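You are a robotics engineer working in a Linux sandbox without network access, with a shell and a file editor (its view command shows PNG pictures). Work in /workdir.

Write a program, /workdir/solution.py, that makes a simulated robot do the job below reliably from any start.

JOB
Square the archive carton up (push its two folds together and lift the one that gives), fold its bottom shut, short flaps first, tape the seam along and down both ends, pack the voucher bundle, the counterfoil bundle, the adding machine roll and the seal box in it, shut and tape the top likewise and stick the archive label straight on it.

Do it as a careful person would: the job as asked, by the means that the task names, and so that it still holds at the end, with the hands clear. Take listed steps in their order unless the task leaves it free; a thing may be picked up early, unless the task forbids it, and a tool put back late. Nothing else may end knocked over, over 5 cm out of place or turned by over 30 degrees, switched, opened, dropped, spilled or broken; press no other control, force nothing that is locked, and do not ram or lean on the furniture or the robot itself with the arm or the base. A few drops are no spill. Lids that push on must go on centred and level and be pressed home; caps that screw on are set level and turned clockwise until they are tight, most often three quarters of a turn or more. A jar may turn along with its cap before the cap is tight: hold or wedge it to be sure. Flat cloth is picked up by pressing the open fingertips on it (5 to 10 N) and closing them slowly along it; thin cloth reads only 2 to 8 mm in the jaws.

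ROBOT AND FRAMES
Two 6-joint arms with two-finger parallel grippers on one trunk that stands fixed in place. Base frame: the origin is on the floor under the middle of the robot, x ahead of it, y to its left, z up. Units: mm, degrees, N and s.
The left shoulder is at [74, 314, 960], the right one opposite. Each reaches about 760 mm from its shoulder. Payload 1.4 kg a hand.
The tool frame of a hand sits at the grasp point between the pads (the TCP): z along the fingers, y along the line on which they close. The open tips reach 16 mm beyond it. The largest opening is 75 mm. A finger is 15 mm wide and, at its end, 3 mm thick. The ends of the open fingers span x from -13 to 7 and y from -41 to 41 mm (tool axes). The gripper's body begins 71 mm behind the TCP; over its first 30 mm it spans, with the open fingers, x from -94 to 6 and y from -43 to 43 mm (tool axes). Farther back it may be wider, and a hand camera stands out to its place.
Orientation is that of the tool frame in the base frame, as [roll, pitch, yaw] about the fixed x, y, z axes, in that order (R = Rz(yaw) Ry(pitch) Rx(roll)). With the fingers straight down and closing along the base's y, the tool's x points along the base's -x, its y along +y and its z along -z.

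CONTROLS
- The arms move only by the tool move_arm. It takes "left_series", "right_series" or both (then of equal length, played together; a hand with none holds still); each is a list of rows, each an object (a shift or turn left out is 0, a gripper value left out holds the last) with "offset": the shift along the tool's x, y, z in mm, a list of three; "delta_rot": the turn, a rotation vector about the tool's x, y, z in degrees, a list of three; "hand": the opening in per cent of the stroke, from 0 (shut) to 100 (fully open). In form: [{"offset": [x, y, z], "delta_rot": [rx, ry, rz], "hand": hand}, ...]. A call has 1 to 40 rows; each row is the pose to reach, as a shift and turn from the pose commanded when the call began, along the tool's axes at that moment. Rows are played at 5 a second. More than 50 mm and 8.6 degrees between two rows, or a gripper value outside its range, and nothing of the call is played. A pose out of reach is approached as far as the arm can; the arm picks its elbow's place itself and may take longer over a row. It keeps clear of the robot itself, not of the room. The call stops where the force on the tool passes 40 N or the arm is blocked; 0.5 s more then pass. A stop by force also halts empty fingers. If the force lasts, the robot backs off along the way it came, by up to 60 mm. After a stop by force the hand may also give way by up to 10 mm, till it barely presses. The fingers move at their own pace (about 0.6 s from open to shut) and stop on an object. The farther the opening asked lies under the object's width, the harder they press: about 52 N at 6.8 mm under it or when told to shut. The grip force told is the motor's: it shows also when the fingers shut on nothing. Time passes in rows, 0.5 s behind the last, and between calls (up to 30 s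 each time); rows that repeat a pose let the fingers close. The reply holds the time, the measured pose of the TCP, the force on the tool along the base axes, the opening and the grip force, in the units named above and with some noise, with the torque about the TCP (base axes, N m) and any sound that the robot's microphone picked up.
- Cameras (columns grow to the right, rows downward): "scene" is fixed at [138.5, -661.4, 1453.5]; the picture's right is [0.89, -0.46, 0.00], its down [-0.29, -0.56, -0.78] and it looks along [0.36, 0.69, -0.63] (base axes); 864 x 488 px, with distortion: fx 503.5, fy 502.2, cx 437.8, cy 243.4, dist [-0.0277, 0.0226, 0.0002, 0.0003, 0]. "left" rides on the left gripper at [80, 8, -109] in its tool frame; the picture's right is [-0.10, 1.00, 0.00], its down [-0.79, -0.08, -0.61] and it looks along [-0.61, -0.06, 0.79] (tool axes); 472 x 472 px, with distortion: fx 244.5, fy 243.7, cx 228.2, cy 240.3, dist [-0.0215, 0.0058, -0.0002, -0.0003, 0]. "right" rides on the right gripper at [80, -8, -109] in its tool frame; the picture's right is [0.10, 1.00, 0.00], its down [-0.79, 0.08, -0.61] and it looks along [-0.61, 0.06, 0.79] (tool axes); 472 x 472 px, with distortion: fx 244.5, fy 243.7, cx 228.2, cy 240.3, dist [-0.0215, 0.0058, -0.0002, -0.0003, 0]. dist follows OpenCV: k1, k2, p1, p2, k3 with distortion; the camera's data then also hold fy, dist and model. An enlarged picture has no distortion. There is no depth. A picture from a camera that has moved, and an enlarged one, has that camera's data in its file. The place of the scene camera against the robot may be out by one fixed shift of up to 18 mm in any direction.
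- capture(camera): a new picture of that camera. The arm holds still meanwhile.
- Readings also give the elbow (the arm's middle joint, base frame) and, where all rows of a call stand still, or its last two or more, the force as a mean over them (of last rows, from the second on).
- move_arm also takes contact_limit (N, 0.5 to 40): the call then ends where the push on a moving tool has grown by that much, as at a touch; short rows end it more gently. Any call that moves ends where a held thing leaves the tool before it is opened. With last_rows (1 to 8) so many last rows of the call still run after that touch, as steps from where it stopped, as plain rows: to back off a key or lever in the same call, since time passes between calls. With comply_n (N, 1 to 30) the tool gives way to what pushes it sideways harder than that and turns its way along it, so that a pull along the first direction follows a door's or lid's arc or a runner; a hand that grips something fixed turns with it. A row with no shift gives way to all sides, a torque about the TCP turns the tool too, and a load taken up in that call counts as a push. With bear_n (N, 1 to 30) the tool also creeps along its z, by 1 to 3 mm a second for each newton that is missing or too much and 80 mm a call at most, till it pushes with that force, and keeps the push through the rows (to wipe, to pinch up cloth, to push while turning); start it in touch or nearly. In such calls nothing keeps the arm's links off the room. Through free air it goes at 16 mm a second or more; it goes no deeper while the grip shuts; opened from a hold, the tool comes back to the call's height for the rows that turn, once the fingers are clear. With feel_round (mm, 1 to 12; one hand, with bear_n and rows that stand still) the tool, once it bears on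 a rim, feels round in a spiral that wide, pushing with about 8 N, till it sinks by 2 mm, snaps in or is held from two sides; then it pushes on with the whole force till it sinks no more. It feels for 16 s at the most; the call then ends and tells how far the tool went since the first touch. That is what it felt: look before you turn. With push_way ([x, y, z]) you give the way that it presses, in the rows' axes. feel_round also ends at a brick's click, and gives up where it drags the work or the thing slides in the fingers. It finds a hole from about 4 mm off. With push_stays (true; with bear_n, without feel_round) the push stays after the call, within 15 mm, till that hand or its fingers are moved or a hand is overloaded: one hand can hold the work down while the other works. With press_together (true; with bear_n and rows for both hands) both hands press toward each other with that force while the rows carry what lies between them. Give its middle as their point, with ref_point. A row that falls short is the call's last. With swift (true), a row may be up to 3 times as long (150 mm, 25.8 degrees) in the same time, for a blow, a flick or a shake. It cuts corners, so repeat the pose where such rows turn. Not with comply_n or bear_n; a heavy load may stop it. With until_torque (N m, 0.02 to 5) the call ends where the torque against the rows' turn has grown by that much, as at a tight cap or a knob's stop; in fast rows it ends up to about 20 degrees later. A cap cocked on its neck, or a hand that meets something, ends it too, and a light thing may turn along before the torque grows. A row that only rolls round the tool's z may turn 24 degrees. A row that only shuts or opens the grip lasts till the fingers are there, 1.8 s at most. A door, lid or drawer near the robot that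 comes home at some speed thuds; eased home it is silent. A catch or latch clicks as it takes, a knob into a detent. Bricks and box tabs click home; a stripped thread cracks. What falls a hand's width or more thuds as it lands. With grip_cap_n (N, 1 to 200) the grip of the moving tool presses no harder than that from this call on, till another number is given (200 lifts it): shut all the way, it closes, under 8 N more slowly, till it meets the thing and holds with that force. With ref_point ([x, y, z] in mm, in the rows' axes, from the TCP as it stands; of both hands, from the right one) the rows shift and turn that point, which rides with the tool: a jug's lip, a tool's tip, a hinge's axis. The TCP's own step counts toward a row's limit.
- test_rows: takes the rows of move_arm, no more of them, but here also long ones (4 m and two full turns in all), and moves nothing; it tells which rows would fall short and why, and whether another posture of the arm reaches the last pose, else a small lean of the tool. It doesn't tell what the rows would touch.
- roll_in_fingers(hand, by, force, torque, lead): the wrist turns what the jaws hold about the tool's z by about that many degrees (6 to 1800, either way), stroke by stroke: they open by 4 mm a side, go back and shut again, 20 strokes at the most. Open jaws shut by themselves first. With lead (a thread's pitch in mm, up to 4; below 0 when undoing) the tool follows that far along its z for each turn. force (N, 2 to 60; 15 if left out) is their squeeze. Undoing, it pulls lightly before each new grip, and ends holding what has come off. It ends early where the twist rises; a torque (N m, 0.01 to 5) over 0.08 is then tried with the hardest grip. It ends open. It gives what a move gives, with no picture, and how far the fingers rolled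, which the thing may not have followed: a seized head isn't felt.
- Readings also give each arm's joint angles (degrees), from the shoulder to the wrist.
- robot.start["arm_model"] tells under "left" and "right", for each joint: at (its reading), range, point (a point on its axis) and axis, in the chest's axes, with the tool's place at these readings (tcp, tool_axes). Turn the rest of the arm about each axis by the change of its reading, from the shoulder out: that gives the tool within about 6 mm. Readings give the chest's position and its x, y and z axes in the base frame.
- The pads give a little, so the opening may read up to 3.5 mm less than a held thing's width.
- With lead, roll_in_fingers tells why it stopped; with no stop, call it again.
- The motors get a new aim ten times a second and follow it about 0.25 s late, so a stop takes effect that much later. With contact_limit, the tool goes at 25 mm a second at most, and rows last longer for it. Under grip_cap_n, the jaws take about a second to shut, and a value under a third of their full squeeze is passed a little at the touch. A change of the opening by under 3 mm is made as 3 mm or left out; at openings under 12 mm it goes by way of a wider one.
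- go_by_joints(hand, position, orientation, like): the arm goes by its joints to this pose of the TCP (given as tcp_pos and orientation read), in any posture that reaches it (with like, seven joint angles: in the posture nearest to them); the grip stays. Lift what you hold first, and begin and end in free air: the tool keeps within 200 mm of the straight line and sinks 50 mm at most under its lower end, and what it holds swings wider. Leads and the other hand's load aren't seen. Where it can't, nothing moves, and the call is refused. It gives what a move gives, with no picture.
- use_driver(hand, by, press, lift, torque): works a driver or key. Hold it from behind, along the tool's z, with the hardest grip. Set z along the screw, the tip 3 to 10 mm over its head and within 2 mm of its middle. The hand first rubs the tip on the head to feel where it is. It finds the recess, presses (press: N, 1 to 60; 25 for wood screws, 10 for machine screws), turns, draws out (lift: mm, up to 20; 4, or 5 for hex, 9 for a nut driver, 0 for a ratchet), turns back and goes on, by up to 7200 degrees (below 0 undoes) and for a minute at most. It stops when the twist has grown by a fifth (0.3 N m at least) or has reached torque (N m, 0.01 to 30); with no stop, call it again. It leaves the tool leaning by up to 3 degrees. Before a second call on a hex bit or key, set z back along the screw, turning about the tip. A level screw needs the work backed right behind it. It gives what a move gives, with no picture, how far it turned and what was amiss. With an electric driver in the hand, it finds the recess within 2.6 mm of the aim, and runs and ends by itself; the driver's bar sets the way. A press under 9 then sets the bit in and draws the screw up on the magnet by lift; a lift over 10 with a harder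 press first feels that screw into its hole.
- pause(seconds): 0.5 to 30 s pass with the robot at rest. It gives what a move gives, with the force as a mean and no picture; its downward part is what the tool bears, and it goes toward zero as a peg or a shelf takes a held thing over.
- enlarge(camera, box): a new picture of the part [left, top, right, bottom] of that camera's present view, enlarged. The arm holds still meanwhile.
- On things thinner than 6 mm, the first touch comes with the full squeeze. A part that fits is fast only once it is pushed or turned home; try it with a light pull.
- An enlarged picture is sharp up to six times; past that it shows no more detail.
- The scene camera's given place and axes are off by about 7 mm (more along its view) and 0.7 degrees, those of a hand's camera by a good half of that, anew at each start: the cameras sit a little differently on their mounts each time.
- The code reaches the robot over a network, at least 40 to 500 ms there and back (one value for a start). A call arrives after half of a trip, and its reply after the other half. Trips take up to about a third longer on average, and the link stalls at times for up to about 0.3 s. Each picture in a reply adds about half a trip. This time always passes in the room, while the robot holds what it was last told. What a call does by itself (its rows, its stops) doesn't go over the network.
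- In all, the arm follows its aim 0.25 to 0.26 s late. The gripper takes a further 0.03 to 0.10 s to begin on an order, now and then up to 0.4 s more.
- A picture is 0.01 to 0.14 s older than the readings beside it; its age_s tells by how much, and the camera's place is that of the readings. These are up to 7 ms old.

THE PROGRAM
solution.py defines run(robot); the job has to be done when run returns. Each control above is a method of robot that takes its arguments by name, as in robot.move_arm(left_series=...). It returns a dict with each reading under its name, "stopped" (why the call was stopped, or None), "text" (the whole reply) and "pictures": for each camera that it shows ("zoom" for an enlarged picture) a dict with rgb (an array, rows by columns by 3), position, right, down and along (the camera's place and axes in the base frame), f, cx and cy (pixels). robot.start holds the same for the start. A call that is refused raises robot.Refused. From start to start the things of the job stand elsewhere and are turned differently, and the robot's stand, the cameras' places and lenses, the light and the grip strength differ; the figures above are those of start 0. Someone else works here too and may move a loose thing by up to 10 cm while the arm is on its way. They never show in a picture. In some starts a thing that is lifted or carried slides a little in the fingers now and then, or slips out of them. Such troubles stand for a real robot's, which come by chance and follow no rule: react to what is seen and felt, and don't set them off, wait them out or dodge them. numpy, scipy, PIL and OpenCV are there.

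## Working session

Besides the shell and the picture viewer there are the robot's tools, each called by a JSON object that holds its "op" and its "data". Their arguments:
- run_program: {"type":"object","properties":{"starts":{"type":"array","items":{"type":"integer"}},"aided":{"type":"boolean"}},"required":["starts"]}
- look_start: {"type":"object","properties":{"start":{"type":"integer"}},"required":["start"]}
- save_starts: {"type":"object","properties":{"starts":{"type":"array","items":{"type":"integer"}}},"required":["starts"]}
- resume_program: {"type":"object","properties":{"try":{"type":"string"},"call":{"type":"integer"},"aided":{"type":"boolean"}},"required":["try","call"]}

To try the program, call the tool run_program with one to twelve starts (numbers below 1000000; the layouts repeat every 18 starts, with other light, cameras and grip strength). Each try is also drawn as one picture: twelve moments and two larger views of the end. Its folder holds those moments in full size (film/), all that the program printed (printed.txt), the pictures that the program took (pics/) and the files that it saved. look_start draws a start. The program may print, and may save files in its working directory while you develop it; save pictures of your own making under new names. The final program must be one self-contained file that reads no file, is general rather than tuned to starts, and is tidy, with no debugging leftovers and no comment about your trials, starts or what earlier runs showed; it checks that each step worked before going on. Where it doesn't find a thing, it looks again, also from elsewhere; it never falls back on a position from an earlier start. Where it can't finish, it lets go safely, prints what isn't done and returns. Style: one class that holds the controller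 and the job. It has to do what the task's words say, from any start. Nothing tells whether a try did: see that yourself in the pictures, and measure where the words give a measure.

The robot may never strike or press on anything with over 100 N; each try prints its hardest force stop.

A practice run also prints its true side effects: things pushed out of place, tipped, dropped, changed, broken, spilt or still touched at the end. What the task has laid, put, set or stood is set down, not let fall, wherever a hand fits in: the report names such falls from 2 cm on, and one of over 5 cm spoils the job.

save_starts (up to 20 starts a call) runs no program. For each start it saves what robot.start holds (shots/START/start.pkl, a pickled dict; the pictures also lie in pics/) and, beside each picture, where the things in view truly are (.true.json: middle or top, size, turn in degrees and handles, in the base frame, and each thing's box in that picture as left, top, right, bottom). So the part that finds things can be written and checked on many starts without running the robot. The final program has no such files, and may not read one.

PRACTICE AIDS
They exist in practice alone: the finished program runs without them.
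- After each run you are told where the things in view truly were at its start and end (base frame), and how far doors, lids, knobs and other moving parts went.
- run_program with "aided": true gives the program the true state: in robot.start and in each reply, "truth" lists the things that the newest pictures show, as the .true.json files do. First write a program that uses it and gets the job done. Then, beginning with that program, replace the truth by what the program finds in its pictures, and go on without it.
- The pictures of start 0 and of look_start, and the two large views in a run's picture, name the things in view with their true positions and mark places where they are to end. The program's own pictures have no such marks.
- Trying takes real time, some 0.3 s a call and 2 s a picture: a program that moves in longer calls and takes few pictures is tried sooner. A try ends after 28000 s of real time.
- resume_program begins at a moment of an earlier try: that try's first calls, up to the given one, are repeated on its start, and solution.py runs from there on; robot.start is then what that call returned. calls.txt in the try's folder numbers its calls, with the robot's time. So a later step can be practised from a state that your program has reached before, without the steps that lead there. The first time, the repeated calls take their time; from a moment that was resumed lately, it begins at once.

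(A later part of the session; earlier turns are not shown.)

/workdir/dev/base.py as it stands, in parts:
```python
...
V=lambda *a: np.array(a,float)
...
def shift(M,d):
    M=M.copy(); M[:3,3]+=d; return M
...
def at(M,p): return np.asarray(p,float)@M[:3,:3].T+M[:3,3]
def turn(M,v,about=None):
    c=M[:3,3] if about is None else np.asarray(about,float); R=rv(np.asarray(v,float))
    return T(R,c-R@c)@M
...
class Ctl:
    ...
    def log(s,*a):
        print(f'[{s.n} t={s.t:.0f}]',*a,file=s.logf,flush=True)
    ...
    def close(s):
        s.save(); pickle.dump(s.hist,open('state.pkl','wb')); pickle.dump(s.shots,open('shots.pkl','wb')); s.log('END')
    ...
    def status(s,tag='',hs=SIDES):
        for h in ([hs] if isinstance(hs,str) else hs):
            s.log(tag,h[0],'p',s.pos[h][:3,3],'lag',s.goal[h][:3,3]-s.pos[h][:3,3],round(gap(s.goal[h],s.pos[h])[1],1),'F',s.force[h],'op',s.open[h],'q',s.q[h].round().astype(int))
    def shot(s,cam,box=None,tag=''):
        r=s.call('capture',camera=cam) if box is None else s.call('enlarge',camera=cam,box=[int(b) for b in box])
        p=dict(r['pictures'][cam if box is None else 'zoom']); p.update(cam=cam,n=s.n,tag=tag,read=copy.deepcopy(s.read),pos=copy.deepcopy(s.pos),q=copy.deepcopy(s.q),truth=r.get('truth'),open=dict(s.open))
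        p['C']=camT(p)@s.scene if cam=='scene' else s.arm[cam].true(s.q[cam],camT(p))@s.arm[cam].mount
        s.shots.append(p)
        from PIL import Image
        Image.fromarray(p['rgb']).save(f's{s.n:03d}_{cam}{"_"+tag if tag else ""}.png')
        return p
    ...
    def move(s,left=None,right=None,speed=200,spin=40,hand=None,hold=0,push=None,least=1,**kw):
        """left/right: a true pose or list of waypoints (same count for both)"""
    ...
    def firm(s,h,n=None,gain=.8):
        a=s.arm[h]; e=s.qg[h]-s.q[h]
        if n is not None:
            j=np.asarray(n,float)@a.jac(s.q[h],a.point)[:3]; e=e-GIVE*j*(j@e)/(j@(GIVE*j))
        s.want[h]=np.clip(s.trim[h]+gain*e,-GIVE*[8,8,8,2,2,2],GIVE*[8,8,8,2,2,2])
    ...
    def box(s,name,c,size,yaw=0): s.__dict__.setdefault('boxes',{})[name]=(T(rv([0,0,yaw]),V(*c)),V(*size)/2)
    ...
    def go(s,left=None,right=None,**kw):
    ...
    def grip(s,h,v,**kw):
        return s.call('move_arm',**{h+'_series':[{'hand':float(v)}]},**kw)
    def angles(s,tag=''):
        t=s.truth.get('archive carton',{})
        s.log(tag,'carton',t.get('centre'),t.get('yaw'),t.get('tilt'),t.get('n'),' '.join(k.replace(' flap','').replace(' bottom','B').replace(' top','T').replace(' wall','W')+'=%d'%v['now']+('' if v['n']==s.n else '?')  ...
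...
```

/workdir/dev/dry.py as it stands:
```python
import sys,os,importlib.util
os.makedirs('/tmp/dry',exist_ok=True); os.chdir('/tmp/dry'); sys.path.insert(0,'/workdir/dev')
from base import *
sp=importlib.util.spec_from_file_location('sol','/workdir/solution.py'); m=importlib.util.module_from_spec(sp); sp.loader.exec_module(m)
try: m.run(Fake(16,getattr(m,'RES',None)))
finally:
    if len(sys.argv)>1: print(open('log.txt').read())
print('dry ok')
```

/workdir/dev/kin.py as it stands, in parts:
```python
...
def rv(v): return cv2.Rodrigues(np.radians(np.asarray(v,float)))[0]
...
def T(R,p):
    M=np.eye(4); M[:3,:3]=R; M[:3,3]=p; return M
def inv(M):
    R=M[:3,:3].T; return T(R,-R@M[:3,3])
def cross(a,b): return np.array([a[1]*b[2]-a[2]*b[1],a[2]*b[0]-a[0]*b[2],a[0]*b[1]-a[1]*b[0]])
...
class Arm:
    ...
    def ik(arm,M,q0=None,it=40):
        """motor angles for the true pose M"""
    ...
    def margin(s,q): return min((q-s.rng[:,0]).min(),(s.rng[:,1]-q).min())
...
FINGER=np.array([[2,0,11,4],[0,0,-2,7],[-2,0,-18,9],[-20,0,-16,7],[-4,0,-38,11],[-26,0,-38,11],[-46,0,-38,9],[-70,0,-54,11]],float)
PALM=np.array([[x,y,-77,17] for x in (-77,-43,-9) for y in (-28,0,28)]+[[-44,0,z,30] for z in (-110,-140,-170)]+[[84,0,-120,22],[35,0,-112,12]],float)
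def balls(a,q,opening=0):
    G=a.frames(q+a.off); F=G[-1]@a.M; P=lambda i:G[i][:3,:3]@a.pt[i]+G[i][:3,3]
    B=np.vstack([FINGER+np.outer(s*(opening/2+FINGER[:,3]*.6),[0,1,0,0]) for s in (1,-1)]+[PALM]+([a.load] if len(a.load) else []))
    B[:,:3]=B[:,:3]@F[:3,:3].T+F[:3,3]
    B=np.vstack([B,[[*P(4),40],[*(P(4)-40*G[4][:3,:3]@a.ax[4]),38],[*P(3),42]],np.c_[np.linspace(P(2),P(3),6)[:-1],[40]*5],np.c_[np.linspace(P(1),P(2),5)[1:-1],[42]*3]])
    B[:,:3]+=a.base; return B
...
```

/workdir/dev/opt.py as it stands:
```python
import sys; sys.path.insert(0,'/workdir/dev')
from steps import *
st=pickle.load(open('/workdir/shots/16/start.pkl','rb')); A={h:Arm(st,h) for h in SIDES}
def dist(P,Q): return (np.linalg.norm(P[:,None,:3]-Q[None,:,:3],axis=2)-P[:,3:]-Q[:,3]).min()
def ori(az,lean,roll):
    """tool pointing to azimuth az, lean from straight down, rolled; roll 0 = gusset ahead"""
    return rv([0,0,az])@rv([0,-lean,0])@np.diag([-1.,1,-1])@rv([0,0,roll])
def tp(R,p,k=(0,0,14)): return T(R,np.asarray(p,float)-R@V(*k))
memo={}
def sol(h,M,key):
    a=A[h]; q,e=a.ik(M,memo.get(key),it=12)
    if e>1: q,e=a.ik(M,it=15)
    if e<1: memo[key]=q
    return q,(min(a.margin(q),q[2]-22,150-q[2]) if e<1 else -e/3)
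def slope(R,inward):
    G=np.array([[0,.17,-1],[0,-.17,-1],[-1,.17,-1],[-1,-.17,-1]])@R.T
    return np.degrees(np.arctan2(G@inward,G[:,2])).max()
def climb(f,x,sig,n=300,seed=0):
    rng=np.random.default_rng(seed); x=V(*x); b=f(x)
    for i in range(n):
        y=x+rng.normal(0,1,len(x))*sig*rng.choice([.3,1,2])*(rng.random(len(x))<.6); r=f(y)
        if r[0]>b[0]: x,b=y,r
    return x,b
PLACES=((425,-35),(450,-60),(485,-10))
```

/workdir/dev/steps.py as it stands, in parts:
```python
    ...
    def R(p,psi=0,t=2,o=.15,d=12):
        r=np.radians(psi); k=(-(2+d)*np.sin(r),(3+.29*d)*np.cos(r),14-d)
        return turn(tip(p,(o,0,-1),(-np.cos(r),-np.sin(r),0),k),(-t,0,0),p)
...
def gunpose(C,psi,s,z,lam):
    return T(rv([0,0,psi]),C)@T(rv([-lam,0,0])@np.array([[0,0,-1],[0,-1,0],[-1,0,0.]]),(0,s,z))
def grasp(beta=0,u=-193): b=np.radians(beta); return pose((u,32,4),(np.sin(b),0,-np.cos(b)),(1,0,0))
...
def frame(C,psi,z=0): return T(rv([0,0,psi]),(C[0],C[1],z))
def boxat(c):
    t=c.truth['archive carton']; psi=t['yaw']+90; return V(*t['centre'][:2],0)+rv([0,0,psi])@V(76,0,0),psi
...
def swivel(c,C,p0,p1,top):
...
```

View /workdir/sheet.png

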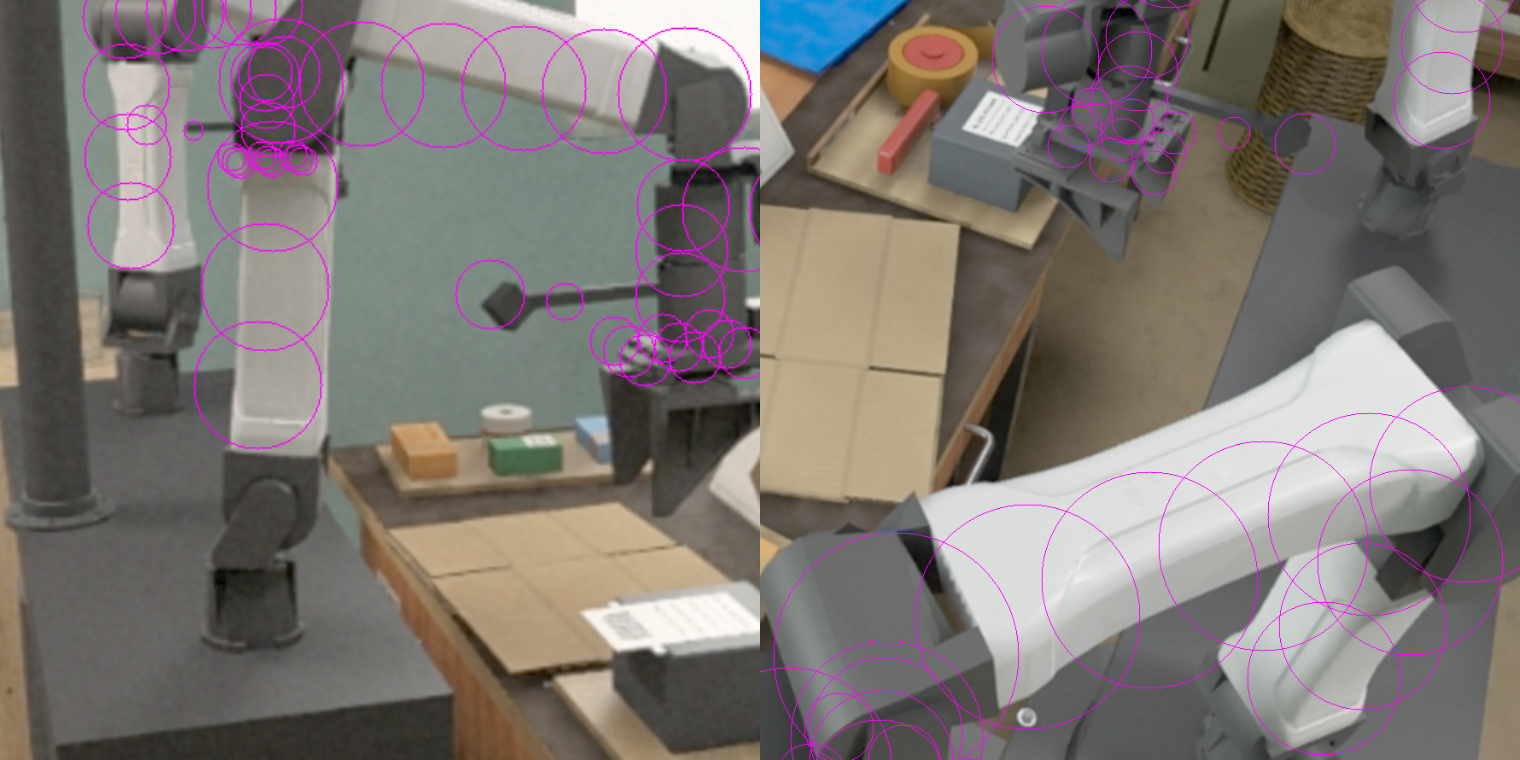

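```bash
cd /workdir; python3 - <<'E'
s=open('dev/kin.py').read()
s=s.replace("np.c_[np.linspace(P(2),P(3),6)[:-1],[40]*5],np.c_[np.linspace(P(1),P(2),5)[1:-1],[42]*3]","np.c_[np.linspace(P(2)+50*cross(fore,G[2][:3,:3]@a.ax[2]),P(3),6)[:-1],[74,72,60,50,44]],np.c_[np.linspace(P(1),P(2),5)[1:],[48,46,52,70]]")
s=s.replace("    B=np.vstack([B,[[*P(4),40]","    fore=(P(3)-P(2))/252\n    B=np.vstack([B,[[*P(4),40]")
s=s.replace("[[84,0,-120,22],[35,0,-112,12]]","[[84,0,-116,20],[55,0,-116,10],[30,0,-118,10],[5,0,-120,10]]")
open('dev/kin.py','w').write(s)
E
cat > /tmp/s1.py <<'E'
import sys; sys.path.insert(0,'/workdir/dev')
from opt import *
import itertools
GB=np.array([(0,0,-12,16),(0,0,12,16),(-12,24,0,14),(-105,57,0,54),(-240,32,0,22),(-280,32,0,25),(-50,20,0,26)],float)
path=[(-150,-50,-8),(-125,0,-8),(-5,13,0),(50,13,8),(108,13,22),(129,0,34),(125,-48,43),(135,-45,20)]
top=float(sys.argv[1])
print(A['left'].balls(V(20,30,80,50,50,0))[32:])
for psi,(cx,cy) in itertools.product((52,58,64),((425,-35),(450,-70),(485,-10))):
    C=V(cx,cy,0); GT=grasp(); a=A['right']; a.load=np.c_[at(inv(GT),GB[:,:3]),GB[:,3]]
    q=None; Bs=[]; m=[]
    for s,z,l in path:
        q,e=a.ik(gunpose(C,psi,s,top+z,l)@GT,q); m.append(round(a.margin(q)) if e<1 else -round(e)); Bs.append(a.balls(q,22))
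    K=T(rv([0,0,psi]),C+V(0,0,top)); R=np.vstack(Bs[2:]); b=A['left']
    def f(x):
        q,mm=sol('left',K@tp(ori(*x[:3]),(58,x[3],0)),0); B=b.balls(q,0)
        return min(dist(B[16:],R),mm+25)-max(0,x[1]-48)-.3*max(0,x[3]-45),q.round()
    x,r=climb(f,(-140,45,-55,40),V(8,4,15,8),150)
    print(psi,cx,cy,m,'left',x.round(),round(r[0]),r[1],round(f(V(-150,46,-55,40))[0]),flush=True)
E
(python3 /tmp/s1.py 918 > /tmp/a.txt & python3 /tmp/s1.py 845 | tail -9 >/tmp/b.txt; wait); cat /tmp/a.txt /tmp/b.txt
```

```text
[[ 497.2  141.  1105.3   40. ]
 [ 461.9  153.9 1091.6   38. ]
 [ 438.5  162.3 1161.2   42. ]
 [ 208.   246.3 1238.4   74. ]
 [ 254.1  229.5 1223.    72. ]
 [ 300.2  212.7 1207.5   60. ]
 [ 346.3  195.9 1192.1   50. ]
 [ 392.4  179.1 1176.7   44. ]
 [ 109.9  282.  1017.2   48. ]
 [ 140.9  270.7 1074.3   46. ]
 [ 171.9  259.4 1131.5   52. ]
 [ 202.9  248.1 1188.7   70. ]]
52 425 -35 [36, 38, 52, 46, 44, 42, 34, 34] left [-146.   50.  -80.   40.] 26 [18. 36. 80. 47. 41. 11.] 17
52 450 -70 [31, 33, 49, 47, 41, 37, 28, 31] left [-145.   57.  -71.   39.] 31 [20. 42. 75. 39. 36. 10.] 22
52 485 -10 [39, 41, 57, 59, 54, 50, 36, 45] left [-129.   54.  -68.   64.] 7 [11. 30. 92. 28. 42. 14.] -20
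58 425 -35 [31, 33, 48, 47, 41, 36, 27, 30] left [-156.   50.  -78.   38.] 47 [18. 38. 77. 52. 41.  4.] 26
58 450 -70 [27, 28, 41, 48, 39, 32, 22, 28] left [-160.   50.  -84.   39.] 49 [21. 50. 57. 61. 40.  8.] 26
58 485 -10 [34, 35, 49, 59, 50, 45, 35, 41] left [-145.   55.  -77.   53.] 25 [11. 39. 79. 41. 37. 11.] 15
64 425 -35 [26, 28, 40, 47, 38, 32, 21, 27] left [-162.   55.  -84.   38.] 53 [17. 37. 83. 47. 36. 10.] 26
64 450 -70 [22, 23, 34, 44, 37, 29, 17, 25] left [-161.   55.  -85.   36.] 52 [20. 44. 71. 47. 37. 16.] 26
64 485 -10 [29, 30, 41, 52, 48, 40, 30, 37] left [-157.   54.  -80.   37.] 48 [12. 46. 65. 54. 37.  6.] 26
52 425 -35 [35, 38, 40, 33, 31, 31, 13, 25] left [-142.   50.  -64.   33.] 33 [19. 39. 91. 27. 43.  2.] 25
52 450 -70 [31, 33, 43, 34, 28, 26, 11, 21] left [-147.   48.  -69.   36.] 37 [22. 49. 72. 39. 45.  4.] 25
52 485 -10 [39, 41, 45, 44, 42, 34, 17, 27] left [-136.   48.  -67.   56.] 18 [13. 43. 85. 31. 45.  4.] -7
58 425 -35 [31, 33, 43, 34, 28, 25, 10, 20] left [-161.   53.  -87.   45.] 51 [17. 48. 80. 46. 37.  3.] 25
58 450 -70 [27, 28, 41, 35, 25, 20, 8, 17] left [-162.   55.  -86.   39.] 52 [20. 58. 62. 51. 36.  6.] 25
58 485 -10 [34, 35, 46, 44, 39, 33, 14, 26] left [-141.   48.  -60.   29.] 33 [15. 45. 80. 31. 46.  1.] 24
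64 425 -35 [26, 28, 40, 35, 25, 19, 8, 16] left [-161.   55.  -84.   38.] 53 [17. 43. 91. 32. 36. 12.] 25
64 450 -70 [22, 23, 34, 36, 23, 16, 7, 14] left [-161.   55.  -85.   37.] 52 [20. 49. 79. 32. 36. 17.] 25
64 485 -10 [29, 30, 41, 44, 36, 29, 11, 25] left [-160.   52.  -85.   37.] 51 [13. 55. 66. 50. 38.  5.] 26
```

```bash
cd /workdir
cat >> dev/steps.py <<'E'
G0=T(np.array([[0,1,0],[-1,0,0],[0,0,1.]]),V(510,-613,791))
def fetch(c,C,psi,top,G0=G0):
    K=frame(C,psi,top); S=lambda z,y=40:K@tp(ori(-90,48),(0,y,z),(4,0,14)); g=G0@grasp(); hgt=top-750
    c.box('carton',C+V(0,0,750+(hgt+48)/2),(156,230,hgt+48),psi)
    c.go(left=S(75),right=shift(g,(0,0,70)),hand={'left':80,'right':55}); del c.boxes['carton']
    c.move(right=g,speed=80); c.grip('right',0)
    c.move(left=S(32),speed=60,push={'left':(0,0,-3)})
    c.move(left=S(2),speed=40,push={'left':(0,0,-15)}); c.status('straddle','left'); c.angles()
    c.box('carton',C+V(0,0,750+hgt/2),(156,230,hgt),psi)
    GT=grasp(); a=c.arm['right']; a.weight=3.9; a.com=at(inv(GT),(-125,45,0)); a.point=at(inv(GT),(0,0,0))
    c.move(right=[shift(g,(0,0,40)),turn(shift(g,(-10,0,130)),(0,-25,0))],speed=100)
    del c.boxes['gun']; a.load=np.c_[at(inv(GT),[(0,0,-12),(0,0,12),(-12,24,0),(-105,57,0),(-240,32,0),(-280,32,0),(-50,20,0)]),[16,16,14,54,22,25,26]]
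    c.go(right=gunpose(C,psi,-165,top-18,-8)@GT); c.status('there','right'); c.angles()
def roller(c,C,psi,top):
    K=frame(C,psi,top); R=K[:3,:3]; GT=grasp()
    def to(s,z,lam,F,n=None,look=0):
        c.firm('right',None if n is None else R[:,n]); c.move(right=gunpose(C,psi,s,top+z,lam)@GT,speed=40,spin=20,push={'right':R@V(0,*F)},least=3)
        M=inv(K)@c.pos['right']@inv(GT); b=boxat(c); c.log((s,z,lam),'roller',M[:3,3],'u',M[:3,0]*57.3,'box',(b[0]-C)[:2],b[1])
        if look: c.shot('left')
    return to
def lay(c,C,psi,top):
    to=roller(c,C,psi,top); K=frame(C,psi,top); R=K[:3,:3]; Y,Z=1,2; c.boxes.pop('carton',0)
    to(-140,-50,-8,(0,0)); to(-135,-50,-8,(0,0)); to(-124,-50,-8,(4,0))
    for z in (-33,-16,-2): to(-124,z,-8,(4,0),Y)
    to(-122,14,-4,(0.5,0),Y); to(-108,15.5,0,(1,-1)); to(-100,12.5,0,(1,-6))
    for s in (-70,-42,-14): to(s,12.5,0,(1,-6),Z)
    H=lambda z:K@tp(ori(-152,48,-75),(58,40,z))
    c.move(left=shift(c.goal['left'],R@V(20,20,30)),push={'left':(0,0,0)},hand={'left':0})
    c.move(left=H(25)); c.move(left=H(1),push={'left':(0,0,-15)},speed=50); c.status('hold','left')
    for s,lam in ((16,3),(46,8),(76,15),(106,22)): to(s,12.5,lam,(0.5,-6),Z)
    to(116,14,26,(0,0)); to(129,6,32,(0,0)); to(129,-6,38,(0,0)); to(125,-8,40,(-4,0),look=1)
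E
cat > solution.py <<'E'
import sys
sys.path.insert(0,'/workdir/dev')
from steps import *
RES=('041_start16',56)
def run(robot):
    c=Ctl(robot,RES)
    try:
        C=V(418,-26,0); top=918.5; psi=60; Y=1
        swivel(c,C,1,63,top)
        if not isinstance(robot,Fake): c.shot('scene'); C,psi=boxat(c)
        c.log(C,psi); fetch(c,C,psi,top); lay(c,C,psi,top); to=roller(c,C,psi,top)
        for z in (-22,-36,-48): to(125,z,43,(-4,0),Y)
        c.shot('left'); to(125,-48,36,(-3,0),Y); to(126,-47,28,(-3,0),Y,1); to(131,-44,20,(-1,0),look=1)
    finally: c.close()
E
python3 dev/dry.py v 2>&1 | grep -E "NEAR|dry|Error| q " | sed 's/lag.*op/op/'| cut -c1-170
```

```text
[59 t=10] turned l p [382.   97.1 901.8] op 0.0 q [ 36   3 125  15 105  33]
[59 t=10] turned r p [ 452.6 -149.3  902.6] op 0.0 q [ 16  25  92  48  65 -55]
[65 t=21] straddle l p [324.4  48.7 857.1] op 60.0 q [ 50  11 124  15 104  11]
[66 t=23] NEAR right leaflet 5
[67 t=29] there r p [ 609.4 -141.1 1117. ] op 0.0 q [  2  28  86 -30  33  12]
[67 t=29] NEAR right leaflet -10
[68 t=31] NEAR right leaflet -9
[69 t=32] NEAR right leaflet -4
[70 t=34] NEAR right leaflet 5
[82 t=52] hold l p [398.2  83.1 869.6] op 0.0 q [19 32 96 40 56  5]
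dry ok
```

```bash
cd /workdir; ls dev runs | head -100
```

```text
dev:
__pycache__
ba.py
ba2.py
base.py
cal.py
cal16.pkl
cal2.py
cal3.py
cal_16.pkl
dry.py
kin.py
opt.py
res.sh
sfm.py
sheet.py
steps.py
table.py
true16.pkl
vis.py

runs:
002_start0
003_start16
004_start16
004_start3
005_start16
006_start16
007_start16
008_start16
009_start16
010_start16
011_start16
012_start16
013_start16
014_start16
015_start16
016_start16
017_start16
018_start16
019_start16
020_start16
021_start16
022_start16
023_start16
024_start16
025_start16
026_start16
027_start16
028_start16
029_start16
030_start16
031_start16
032_start16
033_start16
034_start16
035_start16
036_start16
037_start16
038_start16
039_start16
040_start16
041_start16
042_start16
043_start16
044_start16
045_start16
046_start16
047_start16
048_start16
049_start16
050_start16
051_start16
052_start16
053_start16
054_start16
```

```bash
cd /workdir; cat solution.py; cat dev/steps.py
```

```text
import sys
sys.path.insert(0,'/workdir/dev')
from steps import *
RES=('041_start16',56)
def run(robot):
    c=Ctl(robot,RES)
    try:
        C=V(418,-26,0); top=918.5; psi=60; Y=1
        swivel(c,C,1,63,top)
        if not isinstance(robot,Fake): c.shot('scene'); C,psi=boxat(c)
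        c.log(C,psi); fetch(c,C,psi,top); lay(c,C,psi,top); to=roller(c,C,psi,top)
        for z in (-22,-36,-48): to(125,z,43,(-4,0),Y)
        c.shot('left'); to(125,-48,36,(-3,0),Y); to(126,-47,28,(-3,0),Y,1); to(131,-44,20,(-1,0),look=1)
    finally: c.close()
from base import *
SG={'left':1,'right':-1}
def square(c):
    def R(p,psi=0,t=2,o=.15,d=12):
        r=np.radians(psi); k=(-(2+d)*np.sin(r),(3+.29*d)*np.cos(r),14-d)
        return turn(tip(p,(o,0,-1),(-np.cos(r),-np.sin(r),0),k),(-t,0,0),p)
    def L(p,t=30,w=3): return turn(tip(p,(0.1,0,-1),(-1,0,0),(3,w,15)),(-t,0,0),p)
    def arc(a):
        r=np.radians(a); K=V(480,-116,753)+153*V(0,-np.cos(r),np.sin(r))+V(0,0,3)
        return R(K,np.interp(a,[35,70],[0,85]),np.interp(a,[14,60,85,110,150],[2,2,14,14,0]),.15+a/400,np.interp(a,[14,45,90,150],[11,16,20,20]))
    c.go(left=L((480,120,900)),right=R((480,-286,900)),hand={'left':0,'right':0})
    c.move(left=[L((480,120,770)),L((480,120,750))],right=[R((480,-286,780)),R((480,-286,762))])
    c.move(left=L((480,107,750)),right=R((480,-272,762)),speed=25,push={'left':(0,-5,-1),'right':(0,5,0)},hold=3)
    c.move(right=R((480,-268,797)),speed=25)
    c.move(left=c.goal['left'],right=c.goal['right'],push={'left':(0,-26,-1),'right':(0,26,-2)},least=10)
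    last=14
    for a,H,Vv in ((25,14,4),(40,9,4),(70,6,8),(88,3.5,14)):
        c.move(left=c.goal['left'],right=[arc(x) for x in np.linspace(last,a,4)[1:]],speed=70,push={'left':(0,-H*.6,-1),'right':(0,H,-Vv)}); last=a
    c.move(left=[L((480,125,760)),L((470,190,900))],push=False)
    c.go(left=tip((400,280,950),(.3,0,-1)))
    for a,H,Vv in ((100,1,13),(115,0,7),(132,0,6)):
        c.move(right=[arc(x) for x in np.linspace(last,a,4)[1:]],speed=70,push={'right':(0,H,-Vv)}); last=a
    c.status(a,'right'); c.angles(); c.call('pause',seconds=6)
    c.move(right=[arc(x) for x in (115,100)]+[shift(arc(90),(0,-30,30))],speed=80,push=False); c.angles('free')
def clamp(h,C,pitch,out=0,g=29,yaw=0):
    R=rv([0,0,yaw]); n=R@V(0,-SG[h],0); f=np.radians(pitch); p=R@V(np.sin(f),0,-np.cos(f)); g=np.radians(g)
    return tip(V(*C)-n*(112+out),np.cos(g)*n+np.sin(g)*p,np.sin(g)*n-np.cos(g)*p,(7,0,14))
def both(f): return {h:f(h) for h in SIDES}
def cen(c,d=(477,0)): return V(*c.truth.get('archive carton',{'centre':d})['centre'][:2],0)
def shortflap(h,C,a,zh,r=52,lean=30):
    s=SG[h]; a=np.radians(a); l=np.radians(lean); p=C+V(0,s*(111.5-r*np.sin(a)+3*np.cos(a)),zh+r*np.cos(a)+3*np.sin(a))
    return tip(p,(.2,-s*np.sin(l),-np.cos(l)),(0,s,0),(0,0,14))
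def pinch(h,P,pitch,psi=15,yaw=0):
    """tool pinching a long flap at P; flap runs along y, pitch 90 = lying, 0 = upright"""
    s=SG[h]; f=np.radians(pitch); a=V(np.sin(f),0,-np.cos(f)); b=V(0,s,0); p=np.radians(psi); R=rv([0,0,yaw])
    return pose(P,R@(np.cos(p)*a-np.sin(p)*b),R@(np.sin(p)*a+np.cos(p)*b))
def room16(c):
    c.box('table',(725,0,700),(800,2000,100)); c.box('deck',(0,0,790),(300,1000,200)); c.box('feeder',(439,-400,799),(120,118,76))
    c.box('gun',(550,-490,790),(120,340,60)); c.box('leaflet',(690,0,850),(100,400,200))
    c.box('goods',(495,275,775),(240,150,50),-9)
def flap(C,n,half,zh,a,r,side=0):
    """point on a flap's outer face and its inward normal; n = outward wall normal"""
    a=np.radians(a); n=V(*n); out=n*np.cos(a)+V(0,0,np.sin(a)); up=V(0,0,np.cos(a))-n*np.sin(a)
    return C+n*half+V(0,0,zh)+up*r+out*2.5+side*V(-n[1],n[0],0),-out
def hinge(a,k=.007,f=.09): return f+k*min(a,40)
def gunpose(C,psi,s,z,lam):
    return T(rv([0,0,psi]),C)@T(rv([-lam,0,0])@np.array([[0,0,-1],[0,-1,0],[-1,0,0.]]),(0,s,z))
def grasp(beta=0,u=-193): b=np.radians(beta); return pose((u,32,4),(np.sin(b),0,-np.cos(b)),(1,0,0))
def view(c,h,X,cam,spread=40,want=20):
    """reachable, clear tool pose whose camera stands near cam and sees X in the free half of its picture"""
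    rng=np.random.default_rng(1); o='left' if h=='right' else 'right'; other=c.arm[o].balls(c.qg[o],c.open[o]); best=None
    for i in range(250):
        p=V(*cam)+rng.normal(0,spread,3); up=rng.normal(0,1,3)
        z=unit(X-p); x=unit(up-z*(up@z)); M=pose((0,0,0),z,x)@T(rv([0,rng.uniform(5,25),0]),np.zeros(3)); M[:3,3]=p-M[:3,:3]@V(80,0,-109)
        d=np.linalg.norm(p-V(*cam))
        if best and d>best[0]: continue
        q,e=c.arm[h].ik(M,it=15)
        if e<1 and c.arm[h].margin(q)>4 and c.clear(h,q,c.open[h],other)[0]>want: best=(d,M)
    return best[1]
def ori(az,lean,roll=0): return rv([0,0,az])@rv([0,-lean,0])@np.diag([-1.,1,-1])@rv([0,0,roll])
def tp(R,p,k=(0,0,14)): return T(R,np.asarray(p,float)-R@V(*k))
def frame(C,psi,z=0): return T(rv([0,0,psi]),(C[0],C[1],z))
def boxat(c):
    t=c.truth['archive carton']; psi=t['yaw']+90; return V(*t['centre'][:2],0)+rv([0,0,psi])@V(76,0,0),psi
EDGES=np.vstack([np.linspace(V(*a)*(1,s,1),V(*b)*(1,s,1),40) for s in (1,-1) for a,b in (((7,3,15),(7,20,-60)),((-2,3,14),(-57,12,-40)))])
def touch(R,p,n,out=0):
    """shut fingers with the tip at p (z below the top edge), moved along n till they just touch the wall"""
    M=tp(R,p); P=at(M,EDGES); n=V(*n); return shift(M,n*(out-((P-p)@n)[P[:,2]<0].min()))
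def swivel(c,C,p0,p1,top):
    if p1>p0: L={'left':lambda o:touch(ori(-75,36,-15),V(77,80,-28),(1,0,0),o),'right':lambda o:touch(ori(15,30,0),V(-77,-85,-28),(-1,0,0),o)}
    else: L={'left':lambda o:touch(ori(-60,28,-25),V(55,113,-28),(0,1,0),o),'right':lambda o:touch(ori(15,22,15),V(-55,-113,-28),(0,-1,0),o)}
    c.box('carton',frame(C,0,750+(top+48-750)/2)[:3,3],(156,230,top+48-750),p0)
    c.go(**both(lambda h:shift(frame(C,p0,top)@L[h](22),(0,0,60))),hand={'left':0,'right':0}); del c.boxes['carton']
    c.move(**both(lambda h:[frame(C,p0,top)@L[h](o) for o in (18,3)]),speed=100)
    c.move(**both(lambda h:[frame(C,p,top)@L[h](0) for p in np.linspace(p0,p1,7)]),speed=60); c.status('turned'); c.angles()
    c.move(**both(lambda h:[frame(C,p1,top)@L[h](20),shift(frame(C,p1,top)@L[h](30),(0,0,70))])); c.angles()
G0=T(np.array([[0,1,0],[-1,0,0],[0,0,1.]]),V(510,-613,791))
def fetch(c,C,psi,top,G0=G0):
    K=frame(C,psi,top); S=lambda z,y=40:K@tp(ori(-90,48),(0,y,z),(4,0,14)); g=G0@grasp(); hgt=top-750
    c.box('carton',C+V(0,0,750+(hgt+48)/2),(156,230,hgt+48),psi)
    c.go(left=S(75),right=shift(g,(0,0,70)),hand={'left':80,'right':55}); del c.boxes['carton']
    c.move(right=g,speed=80); c.grip('right',0)
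    c.move(left=S(32),speed=60,push={'left':(0,0,-3)})
    c.move(left=S(2),speed=40,push={'left':(0,0,-15)}); c.status('straddle','left'); c.angles()
    c.box('carton',C+V(0,0,750+hgt/2),(156,230,hgt),psi)
    GT=grasp(); a=c.arm['right']; a.weight=3.9; a.com=at(inv(GT),(-125,45,0)); a.point=at(inv(GT),(0,0,0))
    c.move(right=[shift(g,(0,0,40)),turn(shift(g,(-10,0,130)),(0,-25,0))],speed=100)
    del c.boxes['gun']; a.load=np.c_[at(inv(GT),[(0,0,-12),(0,0,12),(-12,24,0),(-105,57,0),(-240,32,0),(-280,32,0),(-50,20,0)]),[16,16,14,54,22,25,26]]
    c.go(right=gunpose(C,psi,-165,top-18,-8)@GT); c.status('there','right'); c.angles()
def roller(c,C,psi,top):
    K=frame(C,psi,top); R=K[:3,:3]; GT=grasp()
    def to(s,z,lam,F,n=None,look=0):
        c.firm('right',None if n is None else R[:,n]); c.move(right=gunpose(C,psi,s,top+z,lam)@GT,speed=40,spin=20,push={'right':R@V(0,*F)},least=3)
        M=inv(K)@c.pos['right']@inv(GT); b=boxat(c); c.log((s,z,lam),'roller',M[:3,3],'u',M[:3,0]*57.3,'box',(b[0]-C)[:2],b[1])
        if look: c.shot('left')
    return to
def lay(c,C,psi,top):
    to=roller(c,C,psi,top); K=frame(C,psi,top); R=K[:3,:3]; Y,Z=1,2; c.boxes.pop('carton',0)
    to(-140,-50,-8,(0,0)); to(-135,-50,-8,(0,0)); to(-124,-50,-8,(4,0))
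    for z in (-33,-16,-2): to(-124,z,-8,(4,0),Y)
    to(-122,14,-4,(0.5,0),Y); to(-108,15.5,0,(1,-1)); to(-100,12.5,0,(1,-6))
    for s in (-70,-42,-14): to(s,12.5,0,(1,-6),Z)
    H=lambda z:K@tp(ori(-152,48,-75),(58,40,z))
    c.move(left=shift(c.goal['left'],R@V(20,20,30)),push={'left':(0,0,0)},hand={'left':0})
    c.move(left=H(25)); c.move(left=H(1),push={'left':(0,0,-15)},speed=50); c.status('hold','left')
    for s,lam in ((16,3),(46,8),(76,15),(106,22)): to(s,12.5,lam,(0.5,-6),Z)
    to(116,14,26,(0,0)); to(129,6,32,(0,0)); to(129,-6,38,(0,0)); to(125,-8,40,(-4,0),look=1)
```

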